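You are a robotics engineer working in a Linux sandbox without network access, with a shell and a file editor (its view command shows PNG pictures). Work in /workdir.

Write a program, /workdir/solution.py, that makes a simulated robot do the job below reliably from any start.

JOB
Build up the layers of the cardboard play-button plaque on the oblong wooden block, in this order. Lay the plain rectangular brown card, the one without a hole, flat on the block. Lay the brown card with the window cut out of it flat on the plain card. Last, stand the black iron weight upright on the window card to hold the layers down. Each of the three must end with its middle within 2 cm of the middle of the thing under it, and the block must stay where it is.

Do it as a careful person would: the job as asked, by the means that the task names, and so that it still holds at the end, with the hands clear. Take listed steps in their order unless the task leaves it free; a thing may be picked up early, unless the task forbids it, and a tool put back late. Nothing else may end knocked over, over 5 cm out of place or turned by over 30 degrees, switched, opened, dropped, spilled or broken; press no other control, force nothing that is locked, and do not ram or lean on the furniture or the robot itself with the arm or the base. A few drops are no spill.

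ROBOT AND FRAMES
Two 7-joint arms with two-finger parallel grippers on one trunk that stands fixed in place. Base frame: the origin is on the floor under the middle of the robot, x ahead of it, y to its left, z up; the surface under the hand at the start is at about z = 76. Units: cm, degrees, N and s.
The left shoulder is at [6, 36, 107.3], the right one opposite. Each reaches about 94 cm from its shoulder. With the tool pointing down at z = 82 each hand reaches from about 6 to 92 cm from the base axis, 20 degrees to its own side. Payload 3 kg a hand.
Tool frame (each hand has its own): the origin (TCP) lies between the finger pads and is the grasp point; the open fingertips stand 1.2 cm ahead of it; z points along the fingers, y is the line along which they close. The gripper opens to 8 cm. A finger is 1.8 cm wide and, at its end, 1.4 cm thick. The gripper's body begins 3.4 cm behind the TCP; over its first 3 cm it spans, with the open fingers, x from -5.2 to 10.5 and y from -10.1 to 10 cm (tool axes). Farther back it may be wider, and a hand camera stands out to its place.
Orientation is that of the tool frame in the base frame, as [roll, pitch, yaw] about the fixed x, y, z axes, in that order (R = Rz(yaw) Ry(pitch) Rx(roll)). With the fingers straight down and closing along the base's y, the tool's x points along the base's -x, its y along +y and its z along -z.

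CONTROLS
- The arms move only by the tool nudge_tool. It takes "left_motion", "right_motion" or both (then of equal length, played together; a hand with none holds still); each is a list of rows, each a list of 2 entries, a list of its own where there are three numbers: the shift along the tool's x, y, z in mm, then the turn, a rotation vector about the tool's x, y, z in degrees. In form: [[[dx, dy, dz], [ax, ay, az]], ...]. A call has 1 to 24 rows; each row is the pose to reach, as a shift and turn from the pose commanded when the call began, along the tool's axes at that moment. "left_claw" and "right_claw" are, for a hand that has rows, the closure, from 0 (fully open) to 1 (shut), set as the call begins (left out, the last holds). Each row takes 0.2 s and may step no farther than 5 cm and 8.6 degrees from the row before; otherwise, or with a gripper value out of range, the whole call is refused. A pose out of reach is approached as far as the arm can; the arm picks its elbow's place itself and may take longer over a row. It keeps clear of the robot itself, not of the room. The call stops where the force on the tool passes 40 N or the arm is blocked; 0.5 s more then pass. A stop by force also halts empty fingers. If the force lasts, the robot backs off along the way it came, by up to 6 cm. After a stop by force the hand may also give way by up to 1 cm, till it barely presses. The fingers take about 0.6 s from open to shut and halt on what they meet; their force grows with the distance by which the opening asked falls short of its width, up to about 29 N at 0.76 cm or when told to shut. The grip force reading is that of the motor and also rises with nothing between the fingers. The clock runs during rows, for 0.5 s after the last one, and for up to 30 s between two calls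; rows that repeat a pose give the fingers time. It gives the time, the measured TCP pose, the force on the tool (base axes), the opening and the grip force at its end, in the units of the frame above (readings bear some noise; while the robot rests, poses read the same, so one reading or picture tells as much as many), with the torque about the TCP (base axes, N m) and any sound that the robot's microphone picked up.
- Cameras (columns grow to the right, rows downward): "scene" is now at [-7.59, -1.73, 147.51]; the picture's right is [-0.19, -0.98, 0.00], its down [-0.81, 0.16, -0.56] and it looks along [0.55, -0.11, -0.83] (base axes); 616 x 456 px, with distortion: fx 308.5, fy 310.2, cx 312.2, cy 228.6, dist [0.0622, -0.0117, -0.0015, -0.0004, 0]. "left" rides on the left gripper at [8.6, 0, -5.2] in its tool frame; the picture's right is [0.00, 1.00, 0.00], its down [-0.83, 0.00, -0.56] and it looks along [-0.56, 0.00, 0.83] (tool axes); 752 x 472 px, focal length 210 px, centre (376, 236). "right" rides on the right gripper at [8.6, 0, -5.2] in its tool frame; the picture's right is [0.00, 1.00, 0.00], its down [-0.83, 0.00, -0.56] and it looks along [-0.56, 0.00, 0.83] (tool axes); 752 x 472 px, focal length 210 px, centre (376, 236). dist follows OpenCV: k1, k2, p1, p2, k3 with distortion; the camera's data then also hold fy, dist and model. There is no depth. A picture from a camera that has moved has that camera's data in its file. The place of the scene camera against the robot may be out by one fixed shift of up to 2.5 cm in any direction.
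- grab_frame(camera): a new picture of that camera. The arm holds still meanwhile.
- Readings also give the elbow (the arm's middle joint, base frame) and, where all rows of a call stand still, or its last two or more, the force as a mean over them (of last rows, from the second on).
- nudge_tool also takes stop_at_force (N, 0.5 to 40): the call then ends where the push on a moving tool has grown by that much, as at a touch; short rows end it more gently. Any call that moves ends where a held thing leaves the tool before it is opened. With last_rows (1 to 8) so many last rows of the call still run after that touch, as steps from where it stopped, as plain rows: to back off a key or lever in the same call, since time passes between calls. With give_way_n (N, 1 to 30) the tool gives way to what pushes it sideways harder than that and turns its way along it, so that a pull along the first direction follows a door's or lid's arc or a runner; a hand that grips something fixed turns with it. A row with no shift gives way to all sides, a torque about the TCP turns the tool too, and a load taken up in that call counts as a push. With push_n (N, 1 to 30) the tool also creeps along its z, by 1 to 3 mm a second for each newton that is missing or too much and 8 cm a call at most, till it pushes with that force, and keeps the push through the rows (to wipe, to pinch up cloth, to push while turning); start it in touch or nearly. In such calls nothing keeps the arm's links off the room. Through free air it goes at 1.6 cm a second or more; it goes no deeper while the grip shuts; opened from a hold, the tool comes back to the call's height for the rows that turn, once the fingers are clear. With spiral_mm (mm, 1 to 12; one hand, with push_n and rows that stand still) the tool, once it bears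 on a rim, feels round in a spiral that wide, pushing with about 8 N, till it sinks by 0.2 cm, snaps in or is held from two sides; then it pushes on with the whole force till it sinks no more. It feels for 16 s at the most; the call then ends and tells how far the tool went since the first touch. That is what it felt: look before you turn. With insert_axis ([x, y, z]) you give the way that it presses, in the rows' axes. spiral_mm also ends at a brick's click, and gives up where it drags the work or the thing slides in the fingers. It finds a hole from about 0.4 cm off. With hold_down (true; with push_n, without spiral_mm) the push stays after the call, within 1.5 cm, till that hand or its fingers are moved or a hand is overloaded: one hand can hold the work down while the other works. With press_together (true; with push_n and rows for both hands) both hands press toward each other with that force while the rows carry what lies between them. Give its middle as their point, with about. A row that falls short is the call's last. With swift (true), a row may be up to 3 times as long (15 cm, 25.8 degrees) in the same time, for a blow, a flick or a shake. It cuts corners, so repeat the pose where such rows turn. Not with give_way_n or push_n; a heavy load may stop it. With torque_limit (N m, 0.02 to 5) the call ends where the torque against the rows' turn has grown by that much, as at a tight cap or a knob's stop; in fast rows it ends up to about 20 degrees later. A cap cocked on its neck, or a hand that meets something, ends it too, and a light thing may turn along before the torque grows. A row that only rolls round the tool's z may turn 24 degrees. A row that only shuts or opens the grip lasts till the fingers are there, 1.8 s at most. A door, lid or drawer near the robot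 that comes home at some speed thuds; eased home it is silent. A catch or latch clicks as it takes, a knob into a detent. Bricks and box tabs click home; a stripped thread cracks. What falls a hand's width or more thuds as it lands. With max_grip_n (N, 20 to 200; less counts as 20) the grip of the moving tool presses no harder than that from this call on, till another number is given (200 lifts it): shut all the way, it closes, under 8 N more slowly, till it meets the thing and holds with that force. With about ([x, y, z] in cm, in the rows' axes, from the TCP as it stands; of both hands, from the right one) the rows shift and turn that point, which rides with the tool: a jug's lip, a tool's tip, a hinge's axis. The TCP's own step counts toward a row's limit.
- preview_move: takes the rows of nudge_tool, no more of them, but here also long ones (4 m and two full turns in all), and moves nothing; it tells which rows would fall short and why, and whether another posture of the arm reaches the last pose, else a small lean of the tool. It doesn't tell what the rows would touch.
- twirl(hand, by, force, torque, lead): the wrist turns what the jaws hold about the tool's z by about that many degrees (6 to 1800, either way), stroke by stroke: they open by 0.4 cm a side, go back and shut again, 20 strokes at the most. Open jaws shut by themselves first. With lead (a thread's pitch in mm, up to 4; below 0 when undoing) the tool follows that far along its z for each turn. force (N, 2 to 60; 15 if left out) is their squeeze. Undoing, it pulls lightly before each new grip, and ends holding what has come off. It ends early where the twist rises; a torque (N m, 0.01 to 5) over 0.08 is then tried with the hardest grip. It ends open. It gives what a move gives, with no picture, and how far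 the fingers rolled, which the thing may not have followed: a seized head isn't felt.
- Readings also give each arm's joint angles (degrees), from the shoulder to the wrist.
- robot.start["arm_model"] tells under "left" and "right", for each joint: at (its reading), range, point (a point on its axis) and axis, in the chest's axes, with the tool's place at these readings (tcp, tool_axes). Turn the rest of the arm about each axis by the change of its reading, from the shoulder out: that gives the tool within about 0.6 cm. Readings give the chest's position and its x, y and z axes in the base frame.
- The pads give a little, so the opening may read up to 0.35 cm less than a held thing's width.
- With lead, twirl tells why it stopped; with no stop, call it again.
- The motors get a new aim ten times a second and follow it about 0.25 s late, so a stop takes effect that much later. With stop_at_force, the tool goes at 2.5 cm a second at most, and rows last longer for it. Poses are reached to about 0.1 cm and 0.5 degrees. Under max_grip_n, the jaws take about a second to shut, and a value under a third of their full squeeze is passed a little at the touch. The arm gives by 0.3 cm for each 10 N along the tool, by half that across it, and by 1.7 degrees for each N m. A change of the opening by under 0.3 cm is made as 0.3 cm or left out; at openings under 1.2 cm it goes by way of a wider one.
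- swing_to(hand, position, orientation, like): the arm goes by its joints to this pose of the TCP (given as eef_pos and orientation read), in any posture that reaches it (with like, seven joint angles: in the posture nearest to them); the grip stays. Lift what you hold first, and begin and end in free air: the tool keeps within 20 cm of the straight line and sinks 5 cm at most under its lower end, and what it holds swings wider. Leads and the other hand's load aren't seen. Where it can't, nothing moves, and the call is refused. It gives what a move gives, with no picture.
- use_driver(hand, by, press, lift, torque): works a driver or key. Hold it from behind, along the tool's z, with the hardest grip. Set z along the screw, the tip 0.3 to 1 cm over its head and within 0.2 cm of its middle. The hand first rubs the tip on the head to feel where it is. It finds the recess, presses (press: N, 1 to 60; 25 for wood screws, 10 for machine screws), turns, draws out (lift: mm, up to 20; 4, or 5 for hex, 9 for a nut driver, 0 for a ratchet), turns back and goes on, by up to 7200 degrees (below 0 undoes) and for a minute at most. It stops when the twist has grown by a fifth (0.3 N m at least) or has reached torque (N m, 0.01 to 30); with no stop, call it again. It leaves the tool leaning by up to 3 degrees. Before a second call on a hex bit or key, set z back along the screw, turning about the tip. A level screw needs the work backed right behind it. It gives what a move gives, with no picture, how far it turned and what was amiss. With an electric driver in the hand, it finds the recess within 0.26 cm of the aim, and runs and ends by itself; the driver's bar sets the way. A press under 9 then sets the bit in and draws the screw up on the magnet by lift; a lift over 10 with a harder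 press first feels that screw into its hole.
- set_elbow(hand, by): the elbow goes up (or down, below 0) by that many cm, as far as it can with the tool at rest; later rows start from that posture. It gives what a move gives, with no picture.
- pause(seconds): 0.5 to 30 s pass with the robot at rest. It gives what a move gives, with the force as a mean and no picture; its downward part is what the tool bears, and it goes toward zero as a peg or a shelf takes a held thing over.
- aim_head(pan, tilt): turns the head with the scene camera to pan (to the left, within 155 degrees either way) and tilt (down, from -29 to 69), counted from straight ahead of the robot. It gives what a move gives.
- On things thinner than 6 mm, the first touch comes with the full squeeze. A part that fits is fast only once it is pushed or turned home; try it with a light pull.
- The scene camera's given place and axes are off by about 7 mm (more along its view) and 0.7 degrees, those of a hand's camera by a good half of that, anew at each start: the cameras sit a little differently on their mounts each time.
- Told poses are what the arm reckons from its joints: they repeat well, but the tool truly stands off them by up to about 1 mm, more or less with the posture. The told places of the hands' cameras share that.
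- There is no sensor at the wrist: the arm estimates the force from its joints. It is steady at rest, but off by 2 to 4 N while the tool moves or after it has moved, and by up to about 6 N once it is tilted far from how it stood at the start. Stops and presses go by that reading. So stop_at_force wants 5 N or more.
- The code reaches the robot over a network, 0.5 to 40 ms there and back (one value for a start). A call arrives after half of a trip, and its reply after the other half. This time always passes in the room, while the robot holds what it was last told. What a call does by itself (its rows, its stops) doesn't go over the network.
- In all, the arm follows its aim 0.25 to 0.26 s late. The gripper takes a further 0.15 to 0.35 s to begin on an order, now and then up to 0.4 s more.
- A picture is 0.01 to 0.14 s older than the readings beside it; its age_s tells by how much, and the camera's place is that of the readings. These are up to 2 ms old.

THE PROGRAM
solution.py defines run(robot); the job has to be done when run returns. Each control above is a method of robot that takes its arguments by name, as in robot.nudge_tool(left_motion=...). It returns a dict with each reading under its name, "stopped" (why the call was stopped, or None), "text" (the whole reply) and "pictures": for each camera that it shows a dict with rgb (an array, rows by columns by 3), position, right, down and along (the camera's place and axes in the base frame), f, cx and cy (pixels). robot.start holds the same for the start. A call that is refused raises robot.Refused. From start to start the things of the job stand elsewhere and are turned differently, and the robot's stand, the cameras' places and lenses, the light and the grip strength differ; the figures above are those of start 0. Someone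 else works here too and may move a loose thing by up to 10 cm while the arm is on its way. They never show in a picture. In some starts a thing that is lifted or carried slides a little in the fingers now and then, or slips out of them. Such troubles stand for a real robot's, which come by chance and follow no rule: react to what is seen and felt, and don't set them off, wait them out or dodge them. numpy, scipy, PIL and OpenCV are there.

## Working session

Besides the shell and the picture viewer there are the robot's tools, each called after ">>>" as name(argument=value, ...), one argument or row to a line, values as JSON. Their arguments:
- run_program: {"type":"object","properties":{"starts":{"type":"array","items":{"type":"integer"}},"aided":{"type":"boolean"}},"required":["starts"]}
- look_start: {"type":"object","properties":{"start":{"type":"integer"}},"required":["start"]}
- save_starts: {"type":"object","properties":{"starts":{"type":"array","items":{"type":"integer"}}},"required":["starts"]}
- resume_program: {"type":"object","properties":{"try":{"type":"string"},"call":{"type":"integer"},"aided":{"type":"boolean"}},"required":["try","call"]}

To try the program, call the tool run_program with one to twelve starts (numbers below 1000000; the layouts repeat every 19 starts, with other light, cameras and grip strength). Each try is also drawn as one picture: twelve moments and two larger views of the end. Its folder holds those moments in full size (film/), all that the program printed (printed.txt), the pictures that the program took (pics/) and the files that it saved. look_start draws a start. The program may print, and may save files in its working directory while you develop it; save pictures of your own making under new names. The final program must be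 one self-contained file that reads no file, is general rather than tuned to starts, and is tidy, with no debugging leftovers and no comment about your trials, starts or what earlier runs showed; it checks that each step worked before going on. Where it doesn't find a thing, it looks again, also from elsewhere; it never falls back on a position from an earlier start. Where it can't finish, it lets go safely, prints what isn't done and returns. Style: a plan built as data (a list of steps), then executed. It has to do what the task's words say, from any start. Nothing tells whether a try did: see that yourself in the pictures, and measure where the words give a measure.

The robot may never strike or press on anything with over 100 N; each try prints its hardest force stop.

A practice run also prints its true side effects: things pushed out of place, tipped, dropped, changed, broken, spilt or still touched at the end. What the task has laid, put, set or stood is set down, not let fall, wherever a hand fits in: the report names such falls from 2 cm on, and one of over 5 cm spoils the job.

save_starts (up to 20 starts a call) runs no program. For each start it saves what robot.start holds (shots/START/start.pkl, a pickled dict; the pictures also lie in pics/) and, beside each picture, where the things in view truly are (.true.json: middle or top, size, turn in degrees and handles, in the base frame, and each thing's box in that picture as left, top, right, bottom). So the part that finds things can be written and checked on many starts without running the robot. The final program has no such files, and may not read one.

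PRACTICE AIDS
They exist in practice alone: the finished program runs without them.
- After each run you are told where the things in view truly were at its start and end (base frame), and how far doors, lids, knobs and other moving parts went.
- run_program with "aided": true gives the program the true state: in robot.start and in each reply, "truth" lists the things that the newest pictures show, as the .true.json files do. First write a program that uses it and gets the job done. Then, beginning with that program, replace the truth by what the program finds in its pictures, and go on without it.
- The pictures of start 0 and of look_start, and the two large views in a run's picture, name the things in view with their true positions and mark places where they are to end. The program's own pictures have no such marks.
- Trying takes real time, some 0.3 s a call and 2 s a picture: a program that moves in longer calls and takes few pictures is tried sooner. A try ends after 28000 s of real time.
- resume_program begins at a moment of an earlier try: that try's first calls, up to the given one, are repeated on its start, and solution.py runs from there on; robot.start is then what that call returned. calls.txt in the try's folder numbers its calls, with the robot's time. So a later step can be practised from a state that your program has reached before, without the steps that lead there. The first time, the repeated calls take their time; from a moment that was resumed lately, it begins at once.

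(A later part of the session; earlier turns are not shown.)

```bash
cd /workdir && cat dev/build.sh && wc -l dev/p1.py dev/p2.py dev/p3.py && cat dev/p1.py
```

```text
cd /workdir; if [ "$1" = final ]; then cat dev/p1.py dev/p2.py dev/p3.py > solution.py; else cat dev/p1.py dev/p2.py dev/p3.py dev/hook.py $2 > solution.py; fi; python3 -m py_compile solution.py
  402 dev/p1.py
  271 dev/p2.py
  433 dev/p3.py
 1106 total
"""Stacks the plain card, the window card and the iron weight on the wooden block.

Lengths are in cm, angles in degrees, places in the robot's base frame.
"""
from collections import Counter, namedtuple
from copy import copy
from dataclasses import dataclass, replace

import cv2
import numpy as np
from scipy import ndimage
from scipy.spatial.transform import Rotation

# ---------------------------------------------------------------- the things

TABLE = 76.0
WORK_AREA = ((22.0, 88.0), (-56.0, 56.0))       # x and y range in which things are looked for


def box(xs, ys, zs):
    return np.array([(x, y, z) for x in xs for y in ys for z in zs], float)


def turned(*rings):
    """Points on level circles, each given as (radius, height)."""
    angles = np.radians(np.arange(0, 360, 10))
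    return np.array([(r * np.cos(a), r * np.sin(a), z) for r, z in rings for a in angles])


@dataclass(frozen=True, eq=False)
class Thing:
    name: str
    length: float
    width: float
    height: float
    parts: tuple                # convex point sets about the middle of the foot, x along the length
    period: int                 # the turn after which it looks the same, 0 if it is round
    tint: float = None          # log of red over blue against the table, None if it is black
    window: np.ndarray = None


def slab(name, length, width, height, tint, bevel=0.0, window=None):
    ends = np.array([-0.5, 0.5])
    body = np.vstack([box(ends * (length - 2 * bevel), ends * (width - 2 * bevel), (0, height)),
                      box(ends * (length - bevel), ends * (width - bevel), (bevel, height - bevel))])
    if window is None:
        return Thing(name, length, width, height, (body,), 180, tint)
    corners = np.array([(x, y, height / 2) for x, y in window])
    return Thing(name, length, width, height, (body,), 360, tint, corners)


BLOCK = slab('wooden block', 13.0, 7.0, 3.0, 0.49, bevel=0.25)
PLAIN = slab('plain card', 10.8, 7.5, 0.3, 0.91)
WINDOW = slab('window card', 10.8, 7.1, 0.3, 0.73,
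              window=((1.9, 2.3), (-0.7, -2.4), (-3.8, -2.4), (-3.7, 2.35)))
WEIGHT = Thing('iron weight', 6.2, 6.2, 7.2,
               (turned((2.85, 0), (3.0, 0.3), (3.0, 3.8), (1.0, 4.6)),
                turned((0.85, 4.6), (0.85, 6.0)),
                turned((1.2, 5.9), (1.5, 6.2), (1.5, 6.8), (1.1, 7.2))), 0)
CARDS = (PLAIN, WINDOW)
LAYERS = (PLAIN, WINDOW, WEIGHT)
THINGS = (BLOCK,) + LAYERS


@dataclass(frozen=True)
class Place:
    """Where the middle of a thing's foot is, how it is turned and how well a picture bears that out."""
    x: float
    y: float
    z: float = TABLE
    yaw: float = 0.0
    score: float = 0.0
    slope: float = 0.0          # how steeply it leans
    downhill: float = 0.0       # the direction in which it falls away

    @property
    def xy(self):
        return np.array([self.x, self.y])

    def apart(self, other):
        return float(np.linalg.norm(self.xy - other.xy))

    def shifted(self, by):
        return replace(self, x=self.x + by[0], y=self.y + by[1])

    def put(self, points):
        tilt = Rotation.from_rotvec(spin(self.downhill)[:, 1] * self.slope, degrees=True).as_matrix()
        return points @ (tilt @ spin(self.yaw)).T + (self.x, self.y, self.z)


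def spin(yaw):
    c, s = np.cos(np.radians(yaw)), np.sin(np.radians(yaw))
    return np.array([[c, -s, 0], [s, c, 0], [0, 0, 1]])


def wrap(angle, period=360):
    return (angle + period / 2) % period - period / 2


def ramp(value, zero, one):
    return np.clip((value - zero) / (one - zero), 0, 1).astype(np.float32)


def plane(xs, ys, z):
    """A level grid of points, with x down the rows and y along the columns."""
    x, y = np.meshgrid(xs, ys, indexing='ij')
    return np.stack([x, y, np.full_like(x, z)], axis=-1)


def grown(points, margin):
    """A convex point set, widened sideways by about a margin."""
    middle = (points.max(axis=0) + points.min(axis=0)) / 2
    return points + (points - middle) * (1, 1, 0) * margin / np.maximum(np.ptp(points, axis=0) / 2, 0.1)


def fill_hull(image, pixels, value):
    corners = np.round(np.clip(pixels, -2e4, 2e4) * 16).astype(np.int32)
    cv2.fillConvexPoly(image, cv2.convexHull(corners), value, shift=4)


# ---------------------------------------------------------------- seeing

SURE = 0.7     # a score from which a match counts


def camera_axes(picture):
    return np.array([picture['right'], picture['down'], picture['along']], float)


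class View:
    """A picture with its camera, and its colours measured against the bare table."""

    def __init__(self, picture, shift=0.0, hidden=(), table=None):
        self.picture = picture
        self.eye = np.asarray(picture['position'], float) + shift
        self.axes = camera_axes(picture)
        self.by_hand = len(hidden) > 0
        self.known = np.ones(picture['rgb'].shape[:2], np.float32)
        for part in hidden:
            fill_hull(self.known, self.pixels(part), 0)
        light = np.log(cv2.GaussianBlur(picture['rgb'].astype(np.float32), (0, 0), 0.7) + 4)
        self.table = self.table_colour(light, table)
        red, green, blue = np.moveaxis(light - self.table, -1, 0)
        self.tint = red - blue
        self.hue = red - green
        self.shade = np.maximum(np.maximum(red, green), blue)
        self.black = ramp(self.shade, -0.45, -0.75) * ramp(np.abs(self.tint), 0.5, 0.3)
        self.brown = ramp(self.tint, 0.2, 0.4) * ramp(self.hue, 0.02, 0.1)
        self.bare = ramp(np.abs(self.tint), 0.3, 0.2) * ramp(np.abs(self.hue), 0.16, 0.1) * ramp(self.shade, -0.7, -0.5)

    def table_colour(self, light, earlier):
        """The table's colour: from its middle part at first, later from what is near the earlier colour."""
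        if earlier is None:
            spots = plane(np.arange(44, 76, 0.5), np.arange(-36, 36, 0.5), TABLE)
            return np.median(self.sample(light, spots)[self.sample(self.known, spots) > 0.99], axis=0)
        middle = np.s_[100::4, 180:-180:4]
        change = light[middle][self.known[middle] > 0] - earlier
        alike = (np.ptp(change, axis=1) < 0.2) & (np.abs(change[:, 1]) < 0.5)
        return earlier + np.median(change[alike], axis=0) if alike.sum() > 300 else earlier

    def pixels(self, points):
        cam = (points - self.eye) @ self.axes.T
        depth = np.maximum(cam[..., 2], 1e-2)
        x, y = np.clip(cam[..., 0] / depth, -50, 50), np.clip(cam[..., 1] / depth, -50, 50)
        if self.picture.get('dist') is not None:
            k1, k2, p1, p2, k3 = self.picture['dist']
            r2 = np.minimum(x * x + y * y, 3.5)
            gain = 1 + r2 * (k1 + r2 * (k2 + r2 * k3))
            x, y = (x * gain + 2 * p1 * x * y + p2 * (r2 + 2 * x * x),
                    y * gain + 2 * p2 * x * y + p1 * (r2 + 2 * y * y))
        return np.stack([self.picture['f'] * x + self.picture['cx'] - 0.5,
                         self.picture.get('fy', self.picture['f']) * y + self.picture['cy'] - 0.5], axis=-1)

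    def sample(self, image, points):
        return cv2.remap(image, self.pixels(points).astype(np.float32), None, cv2.INTER_LINEAR)

    def cast(self, points, level):
        """Where points appear on a level plane from this camera."""
        rays = points - self.eye
        return (self.eye + rays * (level - self.eye[2]) / np.minimum(rays[:, 2:], -0.5))[:, :2]

    def without(self, places, margin=0.3):
        """The same view, in which the pixels of these things (and a margin round them) tell nothing."""
        view = copy(self)
        view.known = self.known.copy()
        for thing, place in places.items():
            cover = np.ones_like(self.known)
            for part in thing.parts:
                fill_hull(cover, self.pixels(place.put(grown(part, margin))), 0)
            if thing.window is not None:
                fill_hull(cover, self.pixels(place.put(grown(thing.window, -1.5 * margin))), 1)
            view.known *= cover
        return view

    def cue(self, thing, stacked):
        """How much each pixel looks like the thing, and whether the pixel tells anything."""
        speck = np.ones((5, 5), np.uint8)
        if thing.tint is None:
            return cv2.morphologyEx(self.black, cv2.MORPH_CLOSE, speck), self.known
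        known = self.known * (cv2.morphologyEx(self.black, cv2.MORPH_OPEN, speck, iterations=2) < 0.5)
        if not stacked:
            return self.brown, known
        tint = cv2.GaussianBlur(self.tint, (0, 0), 1.0)
        like = ramp(tint, 0.64, 0.78) if thing is PLAIN else ramp(tint, 0.56, 0.66) * ramp(tint, 0.86, 0.78)
        like = cv2.morphologyEx(like * ramp(self.hue, 0.52, 0.44), cv2.MORPH_OPEN, speck)
        return self.brown * cv2.dilate(like, speck[:3, :3]), known


def outline_fit(view, thing, cue, guess, reach, yaws, cell, band, play=0.0, least_seen=0.6):
    """Slides the thing's outline over the picture, up to reach (x, y) from a guess.

    Gives the places at which it fits better than all around, best first. The outline is
    judged over a band to both sides, less a share of play right at the edge.
    """
    level = guess.z + min(thing.height / 2, 2.5)
    places = [replace(guess, yaw=float(yaw)) for yaw in yaws]
    far_ranging = max(reach) > 15

    def drawn(place, points):
        points = place.put(points)
        return ((points[:, :2] if far_ranging else view.cast(points, level)) - guess.xy)[:, ::-1] / cell

    extent = max(np.abs(drawn(place, part)).max() for place in places for part in thing.parts)
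    half = int(min(extent, 25 / cell) + 2.5 * band / cell) + 1
    slack = np.ceil(np.array(reach) / cell).astype(int)
    grid = plane(*(middle + np.arange(-half - n, half + n + 1) * cell for middle, n in zip(guess.xy, slack)), level)
    known = view.sample(cue[1], grid)
    like = view.sample(cue[0], grid) * known

    def painted(place, parts):
        mask = np.zeros((3 * (2 * half + 1),) * 2, np.float32)
        for part in parts:
            fill_hull(mask, 3 * (drawn(place, part) + half) + 1, 1)
        return cv2.resize(mask, (2 * half + 1,) * 2, interpolation=cv2.INTER_AREA)

    def mean_under(kernel):
        kernel = kernel / max(kernel.sum(), 1e-6)
        share = cv2.matchTemplate(known, kernel, cv2.TM_CCORR)
        return cv2.matchTemplate(like, kernel, cv2.TM_CCORR) / np.maximum(share, 0.03), share

    scores = []
    for place in places:
        core = mask = painted(place, thing.parts)
        if thing.window is not None:
            core = painted(place, [thing.window])
            mask = mask * (1 - core)
        soft = cv2.GaussianBlur(mask, (0, 0), band / cell)
        firm = (2 * cv2.GaussianBlur(mask, (0, 0), play / cell) - 1) ** 2 if play else 1
        inside, share = mean_under(mask * (1 - soft) * firm)
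        outside, _ = mean_under((1 - mask) * soft * firm)
        middle, middle_share = mean_under(core * cv2.GaussianBlur(core, (0, 0), 0.8 / cell) ** 4)
        wrong_middle = 1.5 * (1 - middle) if thing.window is None else middle
        scores.append(inside - outside - wrong_middle * (middle_share > 0.1) - 1.5 * np.maximum(least_seen - share, 0))
    score, turn = np.max(scores, axis=0), np.argmax(scores, axis=0)
    peaks = np.argwhere(score >= ndimage.maximum_filter(score, int(8 / cell), mode='nearest'))
    peaks = sorted(peaks.tolist(), key=lambda p: -score[p[0], p[1]])[:4]
    return [replace(places[turn[i, j]], x=float(guess.x + (i - slack[0]) * cell),
                    y=float(guess.y + (j - slack[1]) * cell), score=float(score[i, j])) for i, j in peaks]


def yaws_about(thing, yaw, spread, step):
    return yaw + np.arange(-spread, spread + step / 2, step) if thing.period else [0.0]


def sharpen(view, thing, cue, place, least_seen=0.6):
    """Refines a rough match as far as the picture resolves, and scores it by outline and colour."""
    pixel = float(np.linalg.norm(view.eye - (place.x, place.y, place.z))) / view.picture['f']
    fine = float(np.clip(4 * pixel, 0.35, 0.8))
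    passes = (2.4, 9, 3, 0.2, 0.7, 0.2), (0.5, 2.25, 0.75, fine / 8, fine, fine / 3), (0, 0, 1, 0.1, 0.8, 0.4)
    for reach, spread, step, cell, band, play in passes:
        yaws = yaws_about(thing, place.yaw, spread, step)
        place = outline_fit(view, thing, cue, place, (reach, reach), yaws, cell, band, play, least_seen)[0]
    if thing.tint is None:
        return place
    rim = box(np.linspace(-0.44, 0.44, 11) * thing.length, (-0.41 * thing.width, 0.41 * thing.width), (thing.height,))
    spots = place.put(rim)[None]
    tints = view.sample(view.tint, spots)[view.sample(cue[1], spots) > 0.5]
    off = abs(float(np.median(tints)) - thing.tint) if tints.size else 0.0
    return replace(place, score=place.score - 2 * max(0.0, off - 0.12 - pixel / 3))


def find_near(view, thing, guess, radius, spread=None, stacked=False, least_seen=0.6):
    """Looks for the thing within a radius of a guess, turned any way or by at most spread."""
    cue = view.cue(thing, stacked)
    yaws = yaws_about(thing, guess.yaw, thing.period / 2 if spread is None else spread, 10)
    rough = outline_fit(view, thing, cue, guess, (radius, radius), yaws, 0.3, 0.9, least_seen=least_seen)
    return max((sharpen(view, thing, cue, p, least_seen) for p in rough[:2] if p.score >= rough[0].score - 0.2),
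               key=lambda p: p.score)


def find_held(view, thing, guess):
    """Looks for a thing between the fingers, where it may have slid or sunk."""
    sags = np.arange(0, 2.2, 0.3) if thing is WEIGHT else (0.0,)
    cue, yaws = view.cue(thing, True), yaws_about(thing, guess.yaw, 9, 1.5)
    return max((outline_fit(view, thing, cue, replace(guess, z=guess.z - sag), (2.5, 2.5), yaws, 0.15, 0.7, 0.25, 0.4)[0]
                for sag in sags), key=lambda p: p.score)


def find_leaning(view, thing, block, top):
    """Looks for a card that has one end on the table and rests on an edge of the block."""
    cue, rise, fits = view.cue(thing, True), top - TABLE, []
    for side, edge in zip((0, 90, 180, 270), (BLOCK.length / 2, BLOCK.width / 2) * 2):
        downhill = block.yaw + side
        for turn, extent in ((0, thing.length), (90, thing.width)):
            for share in (0.6, 0.75, 0.9):
                slope = np.arcsin(rise / (share * extent))
                x, y = block.xy + spin(downhill)[:2, 0] * (edge + (share - 0.5) * extent * np.cos(slope))
                guess = Place(x, y, TABLE + rise / share / 2, 0, 0, np.degrees(slope), downhill)
                yaws = [downhill + turn + flip + a for flip in range(0, thing.period, 180) for a in range(-36, 37, 12)]
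                fits += outline_fit(view, thing, cue, guess, np.abs(spin(downhill)[:2, :2]) @ (1.2, 5), yaws, 0.3, 0.9)[:1]
    return max((sharpen(view, thing, cue, p) for p in sorted(fits, key=lambda p: -p.score)[:3]), key=lambda p: p.score)


def find_at_block(view, thing, block, top):
    """Looks for the thing on the stack that reaches up to top, beside it and leaning on it. May give None."""
    fits = [find_near(view, thing, replace(block, z=top), 11, None, True, 0.35)]
    if fits[0].score < 0.85 or fits[0].apart(block) > 3:
        fits.append(find_near(view, thing, block, 15, None, True))
        if thing in CARDS:
            fits.append(find_leaning(view, thing, block, top))
    best = max(fits, key=lambda p: p.score - 0.03 * (p.slope > 0))
    return best if best.score > SURE else None


def still_under(view, card, place):
    """Whether a partly hidden card shows its colour where it was laid, and not round that place."""
    like, known = view.cue(card, True)
    spots = plane(np.arange(-8, 8, 0.2), np.arange(-6.4, 6.4, 0.2), card.height)
    outside = np.max(np.abs(spots[..., :2]) - (card.length / 2, card.width / 2), axis=-1)
    seen, coloured = view.sample(known, place.put(spots)) > 0.5, view.sample(like, place.put(spots))
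    face, band = coloured[seen & (outside < -0.4)], coloured[seen & (outside > 0.7) & (outside < 1.7)]
    return (face.size < 100 or face.mean() > 0.4) and (band.size < 100 or band.mean() < 0.1)


def find_anywhere(view, thing):
    """Looks for the thing all over the table and gives the places where it may be."""
    cue = view.cue(thing, False)
    middle, reach = Place(*np.mean(WORK_AREA, axis=1)), np.ptp(WORK_AREA, axis=1) / 2
    rough = outline_fit(view, thing, cue, middle, reach, yaws_about(thing, 0, thing.period / 2, 15), 0.45, 1.0)
    return [sharpen(view, thing, cue, p) for p in rough if p.score > 0.05]


def agree(views, thing):
    """The place on the table that the views bear out best together, or None."""
    sightings = [(rank, p) for rank, view in enumerate(views) for p in find_anywhere(view, thing) if p.score > 0.5]
    best, best_support = None, 0.0
    for _, place in sightings:
        alike = {rank: p for rank, p in sorted(sightings, key=lambda s: s[1].score) if p.apart(place) < 5}
        support = sum(p.score - 0.5 for p in alike.values())
        if support > best_support:
            by_hand = [p for rank, p in alike.items() if views[rank].by_hand] or list(alike.values())
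            best, best_support = max(by_hand, key=lambda p: p.score), support
    return best if best_support > 0.3 else None


# ---------------------------------------------------------------- the hand's own shape

OPEN = 8.0
TIP = 1.2                                       # the fingertips stand this far ahead of the TCP
PAD = np.array([0.1, 4.38, 0.1])                # the middle of an open finger's black pad, tool frame


def hand_parts(gap):
    """Generous convex covers of the fingers and the gripper's body, in the tool frame."""
    parts = [box((-3.0, 2.0), (-11, 11), (-3.3, -4.5))]
    for side in (-1, 1):
        inner = gap / 2
        tip = box((-1.1, 1.1), (side * (inner - 0.15), side * (inner + 1.5)), (TIP + 0.15, -1.0))
        root = box((-1.3, 1.3), (side * (inner + 0.3), side * (inner + 3.0)), (-3.4,))
        parts.append(np.vstack([tip, root]))
    return parts


def find_pads(brightness, expected):
    """The pixel middles of the two black finger pads, or None if they don't both stand out."""
    row, column = np.round(expected.mean(axis=0)[::-1]).astype(int)
    patch = brightness[row - 60:row + 60, column - 170:column + 170]
    limit = 0.62 * np.percentile(patch, 3) + 0.38 * np.median(patch)
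    dark = cv2.morphologyEx((brightness < limit).astype(np.uint8), cv2.MORPH_OPEN, np.ones((5, 5), np.uint8))
    _, _, stats, middles = cv2.connectedComponentsWithStats(dark)
    found = []
    for near in expected:
        fits = (np.linalg.norm(middles - near, axis=1) < 45) & (stats[:, 4] > 800) & (stats[:, 4] < 3000)
        if fits.sum() != 1:
            return None
        found.append((middles[fits][0], stats[fits][0][4]))
    (left, left_area), (right, right_area) = found
    alike = abs(np.log(left_area / right_area)) < 0.25 and abs(left[1] - right[1]) < 9
    return np.array([left, right]) if alike else None


def camera_shift(picture, brightness, position, axes):
    """How far a hand camera sits off its given place (tool frame), judged by the open pads."""
    camera = camera_axes(picture)
    pads = (np.array([PAD * (1, -1, 1), PAD]) @ axes.T + position - picture['position']) @ camera.T
    centre = np.array([picture['cx'], picture['cy']]) - 0.5
    seen = find_pads(brightness, pads[:, :2] / pads[:, 2:] * picture['f'] + centre)
    if seen is None:
        return None
    rays = np.c_[(seen - centre) / picture['f'], np.ones(2)]
    depth = 2 * PAD[1] / np.linalg.norm(rays[1] - rays[0])
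    return axes.T @ camera.T @ (pads.mean(axis=0) - depth * rays.mean(axis=0))
```

```bash
cd /workdir && cat dev/p2.py
```

```text
# ---------------------------------------------------------------- moving a hand

LIGHT_GRIP, FULL_GRIP = 20, 200         # N

# The fingers point down, less a lean that takes the wrist back; at yaw 0 they close along the base's y.
Pose = namedtuple('Pose', 'x y z yaw lean', defaults=(0.0, 0.0))


def tool_axes(pose):
    return spin(pose.yaw) @ np.diag([-1.0, 1.0, -1.0]) @ Rotation.from_euler('y', -pose.lean, degrees=True).as_matrix()


def in_base(pose, points):
    return points @ tool_axes(pose).T + pose[:3]


def between(start, end, shift, turn):
    """Poses from start (left out) to end, at most shift cm and turn degrees apart."""
    change = np.subtract(end, start)
    count = int(max(1, np.ceil(np.linalg.norm(change[:3]) / shift), np.ceil(np.linalg.norm(change[3:]) / turn)))
    return [Pose(*(np.array(start) + change * k / count)) for k in range(1, count + 1)]


class Trouble(Exception):
    """A step didn't go as planned and has to be thought over."""


class Hand:
    """One arm with its gripper and camera."""

    def __init__(self, robot, side):
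        self.robot, self.side = robot, side
        self.outward = 1 if side == 'left' else -1
        self.shoulder = np.array(robot.start['arm_model'][side]['point'][0][:2])
        self.parking = Pose(38, 46 * self.outward, 110)
        self.pose = Pose(0, 0, 0)
        self.wrist_range = robot.start['arm_model'][side]['range'][-1]
        self.shift = np.zeros(3)
        self.table_colour = None
        self.read(robot.start)
        picture = robot.start['pictures'][side]
        self.brightest = picture['rgb'].max(axis=2)
        self.mount_place = self.axes.T @ (picture['position'] - self.position)
        self.mount_axes = camera_axes(picture) @ self.axes

    def read(self, reply):
        self.position = np.array(reply[self.side + '_eef_pos'], float)
        self.axes = Rotation.from_euler('xyz', reply[self.side + '_orientation'], degrees=True).as_matrix()
        self.gap = reply[self.side + '_finger_gap']
        self.squeeze = reply[self.side + '_gripper_force']
        self.force = np.array(reply[self.side + '_contact_force'], float)
        yaw = np.degrees(np.arctan2(-self.axes[0, 1], self.axes[1, 1]))
        lean = np.degrees(np.arctan2(-self.axes[2, 0], -self.axes[2, 2]))
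        self.pose = Pose(*self.position, self.pose.yaw + wrap(yaw - self.pose.yaw), lean)

    def rows(self, poses):
        return [[(10 * self.axes.T @ (pose[:3] - self.position)).tolist(),
                 Rotation.from_matrix(self.axes.T @ tool_axes(pose)).as_rotvec(degrees=True).tolist()]
                for pose in poses]

    def nudge(self, poses, **options):
        reply = self.robot.nudge_tool(**{self.side + '_motion': self.rows(poses)}, **options)
        self.read(reply)
        return reply['stopped']

    def move(self, goal, pace=3.5, **options):
        """Goes straight to the goal by pace cm a row; tells why it was stopped, if it was."""
        poses = between(self.pose, goal, pace, 7.5)
        for first in range(0, len(poses), 20):
            stopped = self.nudge(poses[first:first + 20], **options)
            if stopped:
                return stopped
        return None

    def go(self, goal, pace=3.5):
        """Moves through free air and makes sure that it got there."""
        stopped = self.move(goal, pace)
        if stopped or np.linalg.norm(self.position - goal[:3]) > 1.0:
            raise Trouble(f'the {self.side} hand was held up ({stopped or "out of reach"})')

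    def rise(self, height):
        if self.pose.z < height - 0.3:
            self.move(self.pose._replace(z=height))

    def feel_down(self, goal, early):
        """Sinks toward the goal till it touches. A stop above the height early is tried once more."""
        for _ in range(2):
            touched = self.move(goal, pace=0.2, stop_at_force=6)
            if not touched or self.pose.z < early:
                break
        return touched

    def set_gap(self, gap, force=FULL_GRIP):
        claw = {self.side + '_claw': float(np.clip(1 - gap / OPEN, 0, 1))}
        still = [[[0, 0, 0], [0, 0, 0]]] * 6
        self.read(self.robot.nudge_tool(**{self.side + '_motion': still}, **claw, max_grip_n=force))

    def turns_to(self, pose):
        """Whether the last joint can give the hand this yaw, with some turn to spare."""
        bearing = np.degrees(np.arctan2(pose.y - self.shoulder[1], pose.x - self.shoulder[0]))
        return self.wrist_range[0] + 20 < self.outward * (pose.yaw - bearing) < self.wrist_range[1] - 20

    def strain(self, pose):
        """A cost that grows with the arm's stretch, steeply near the end of its reach."""
        stretch = np.linalg.norm(in_base(pose, np.array([0, 0, -20.0]))[:2] - self.shoulder)
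        return stretch / 30 + (max(0, stretch - 72) / 3.5) ** 2

    def reaches(self, poses):
        """Whether the arm can follow these poses from where it is."""
        steps = [step for start, end in zip([self.pose] + poses, poses) for step in between(start, end, 200, 80)]
        try:
            reply = self.robot.preview_move(**{self.side + '_motion': self.rows(steps)})
        except self.robot.Refused:
            return False
        return 'fall short' not in reply['text']

    def look(self):
        """A view from the hand's camera, whose place is set right by the finger pads in it."""
        picture = self.robot.grab_frame(camera=self.side)['pictures'][self.side]
        self.axes = Rotation.from_matrix(camera_axes(picture).T @ self.mount_axes).as_matrix()
        self.position = picture['position'] - self.axes @ self.mount_place
        if self.gap > OPEN - 0.08:
            self.brightest = np.maximum(self.brightest, picture['rgb'].max(axis=2))
            shift = camera_shift(picture, self.brightest, self.position, self.axes)
            if shift is not None:
                self.shift = shift
        own = [part @ self.axes.T + self.position for part in hand_parts(self.gap)]
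        view = View(picture, self.axes @ self.shift, own, self.table_colour)
        if self.table_colour is None:
            self.table_colour = view.table
        return view


# ---------------------------------------------------------------- room on the table

def sheet(xs, ys, z, step=0.8):
    """Points that cover a rectangle given by its x and y range."""
    along = [np.linspace(low, high, int(np.ceil((high - low) / step)) + 1) for low, high in (xs, ys)]
    return box(*along, (z,))


def footprint(thing, margin=0.0):
    return sheet(*((-size / 2 - margin, size / 2 + margin) for size in (thing.length, thing.width)), 0, 1.0)


def fingers(gap):
    return np.vstack([sheet((-0.9, 0.9), (gap / 2, gap / 2 + thick), z, 0.5) * (1, side, 1)
                      for side in (-1, 1) for thick, z in ((1.4, TIP), (2.6, -1.6))])


# The undersides of the open and the shut fingers, the gripper's body with the camera, and the wrist (tool frame).
FINGERS, FIST = fingers(OPEN), fingers(0)
BODY = np.vstack([sheet((-5.2, 5.2), (-10.1, 10.1), -3.4), sheet((5.2, 10.5), (-4.0, 4.0), -3.4)])
WRIST = turned((7.0, -24.0), (3.5, -24.0))
CLEARANCE = 1.0         # a load is carried this far over whatever is under it


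class Table:
    """A map of the table top: where it ends, where it is bare, and where things stand that are no part of the job."""

    CELL = 0.25
    XS, YS = (np.arange(low - 12, high + 12, 0.25) for low, high in WORK_AREA)

    def __init__(self, views, places):
        grid = plane(self.XS, self.YS, TABLE)
        views = [view.without(places, 0.7) for view in views]
        seen = np.array([view.sample(view.known, grid) > 0.99 for view in views])
        clear = np.array([view.sample(view.bare, grid) > 0.5 for view in views])
        bare, other = (seen & clear).any(axis=0), (seen & ~clear).any(axis=0)
        speck = np.ones((7, 7), bool)
        self.clutter = ndimage.binary_opening(other & ~bare, speck)
        self.near_clutter = ndimage.distance_transform_edt(~self.clutter) * self.CELL < 1.5
        doubtful = ndimage.binary_opening(~bare & (other | (self.heights(places, 2.5) == 0)), speck[:3, :3])
        xs, ys = np.array([place.xy for place in places.values()]).T
        self.front = self.edge(views, 0, xs.min(), -22, np.arange(-30, 30, 0.5))
        right, left = (self.edge(views, 1, y, by, self.front + np.arange(2, 20, 0.5))
                       for y, by in ((ys.min(), -16), (ys.max(), 16)))
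        beyond = (grid[..., 0] < self.front) | (grid[..., 1] < right) | (grid[..., 1] > left)
        self.room = ndimage.distance_transform_edt(~(doubtful | beyond)) * self.CELL

    def edge(self, views, axis, start, by, span):
        """How far the table reaches from start along x or y: up to the first long straight step in colour."""
        way = start + np.arange(0, by, np.sign(by) * self.CELL)
        grid = plane(way, span, TABLE)[..., [axis, 1 - axis, 2]]
        for_view = []
        for view in views:
            seen = ndimage.minimum_filter(view.sample(view.known, grid), 7) > 0.99
            step = sum(ndimage.morphological_gradient(ndimage.uniform_filter(view.sample(image, grid), (1, 5)), (5, 1))
                       for image in (view.shade, view.tint))
            for_view.append((seen & (step > 0.08)).sum(axis=1) > 0.6 * np.maximum(seen.sum(axis=1), 20))
        return next(iter(way[np.any(for_view, axis=0)]), way[-1])

    def heights(self, places, margin):
        """How high the job's things stand over each cell, each grown sideways by a margin."""
        grid = plane(self.XS, self.YS, 0.0)
        heights = np.zeros(grid.shape[:2])
        for thing, place in places.items():
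            local = (grid - (place.x, place.y, 0)) @ spin(place.yaw)
            for part in thing.parts:
                if thing.period:
                    over = (np.abs(local[..., :2]) < np.array([thing.length, thing.width]) / 2 + margin).all(axis=-1)
                else:
                    over = np.hypot(local[..., 0], local[..., 1]) < part[:, 0].max() + margin
                heights = np.maximum(heights, over * place.put(part)[:, 2].max())
        return heights

    def at(self, image, points):
        rows = np.clip(np.round((points[..., 0] - self.XS[0]) / self.CELL).astype(int), 0, len(self.XS) - 1)
        columns = np.clip(np.round((points[..., 1] - self.YS[0]) / self.CELL).astype(int), 0, len(self.YS) - 1)
        return image[rows, columns]

    def clashes(self, heights, pose, tips=FINGERS):
        """Whether the hand would be in one of the job's things."""
        tips, body = in_base(pose, tips), in_base(pose, BODY)
        return (self.at(heights, tips) > tips[:, 2] + 0.05).any() or (self.at(heights, body) > body[:, 2] - 0.15).any()

    def blocks(self, heights, pose, tips=FINGERS):
        """Whether the hand would be in one of the job's things, or its fingers in something else."""
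        points = in_base(pose, tips)
        return self.at(self.clutter, points[points[:, 2] < TABLE + 2.9]).any() or self.clashes(heights, pose, tips)

    def crowding(self, pose):
        """A cost for having the hand over other things, whose heights aren't known."""
        return sum(weight * self.at(self.near_clutter, in_base(pose, part)).mean()
                   for weight, part in ((5, FINGERS), (8, BODY), (5, WRIST)))

    def route(self, heights, block, load, start, end):
        """A low way from start to end for a hand and its load (tool frame), as a list of poses.

        It keeps to the bare table where it can, is lifted only over what lies in the way,
        and comes over the block from its end.
        """
        low = TABLE + CLEARANCE + start.z - in_base(start, load)[:, 2].min()
        hand = np.vstack([FINGERS[::3], BODY[::3]])
        points = np.vstack([load, hand]) @ tool_axes(start._replace(yaw=0)).T
        carried = np.arange(len(points)) < len(load)

        def leg(a, b):
            poses = np.array([a] + between(a, b, 1.0, 6.0))
            cos, sin = (f(np.radians(poses[:, 3:4])) for f in (np.cos, np.sin))
            swept = np.stack([poses[:, :1] + cos * points[:, 0] - sin * points[:, 1],
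                              poses[:, 1:2] + sin * points[:, 0] + cos * points[:, 1]], axis=-1)
            tops = np.maximum(self.at(heights, swept), self.at(self.clutter, swept) * carried * (TABLE + 3.6))
            poses[:, 2] = np.maximum((tops + CLEARANCE - points[:, 2]).max(axis=1), low)
            lifted = poses[:, 2] - low
            sideways = abs(np.sin(np.arctan2(b.y - a.y, b.x - a.x) - np.radians(block.yaw)))
            crowded = self.at(self.near_clutter, swept)
            cost = (1 + (lifted > 2) * (1 + 4 * sideways) + 3 * np.maximum(lifted - 3.8, 0)
                    + 6 * (tops[:, carried] > 0).mean(axis=1) * (lifted < 2)
                    + 30 * crowded[:, carried].mean(axis=1) + 3 * crowded.mean(axis=1))
            return poses, cost.sum()

        spots = Place(end.x, end.y, 0, wrap(block.yaw, 180)).put(box(np.arange(-30, 10, 3), np.arange(-36, 37, 3), (0,)))
        corners = [Pose(*spot, end.yaw, end.lean) for spot in spots if spot[0] > min(max(self.front + 6, 36), start.x)]
        corners.append(Pose(*(np.add(start, end) / 2))._replace(z=0))
        ways = [(leg(start._replace(z=0), c), leg(c, end._replace(z=0))) for c in corners]
        first, second = min(ways, key=lambda way: way[0][1] + way[1][1])
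        track = np.vstack([first[0], second[0][1:]])
        track[0, 2], track[-1, 2] = max(track[0, 2], start.z + CLEARANCE), max(track[-1, 2], end.z + CLEARANCE)
        levels = ndimage.grey_closing(np.maximum(track[:-1, 2], track[1:, 2]), 9, mode='nearest')
        poses = []
        for k, level in enumerate(levels):
            if not poses or abs(level - poses[-1].z) > 0.05:
                if poses:
                    poses.append(Pose(*track[k])._replace(z=poses[-1].z))
                poses.append(Pose(*track[k])._replace(z=level))
            elif k == len(first[0]) - 1:
                poses.append(Pose(*track[k])._replace(z=level))
        return poses + [end._replace(z=levels[-1])]
```

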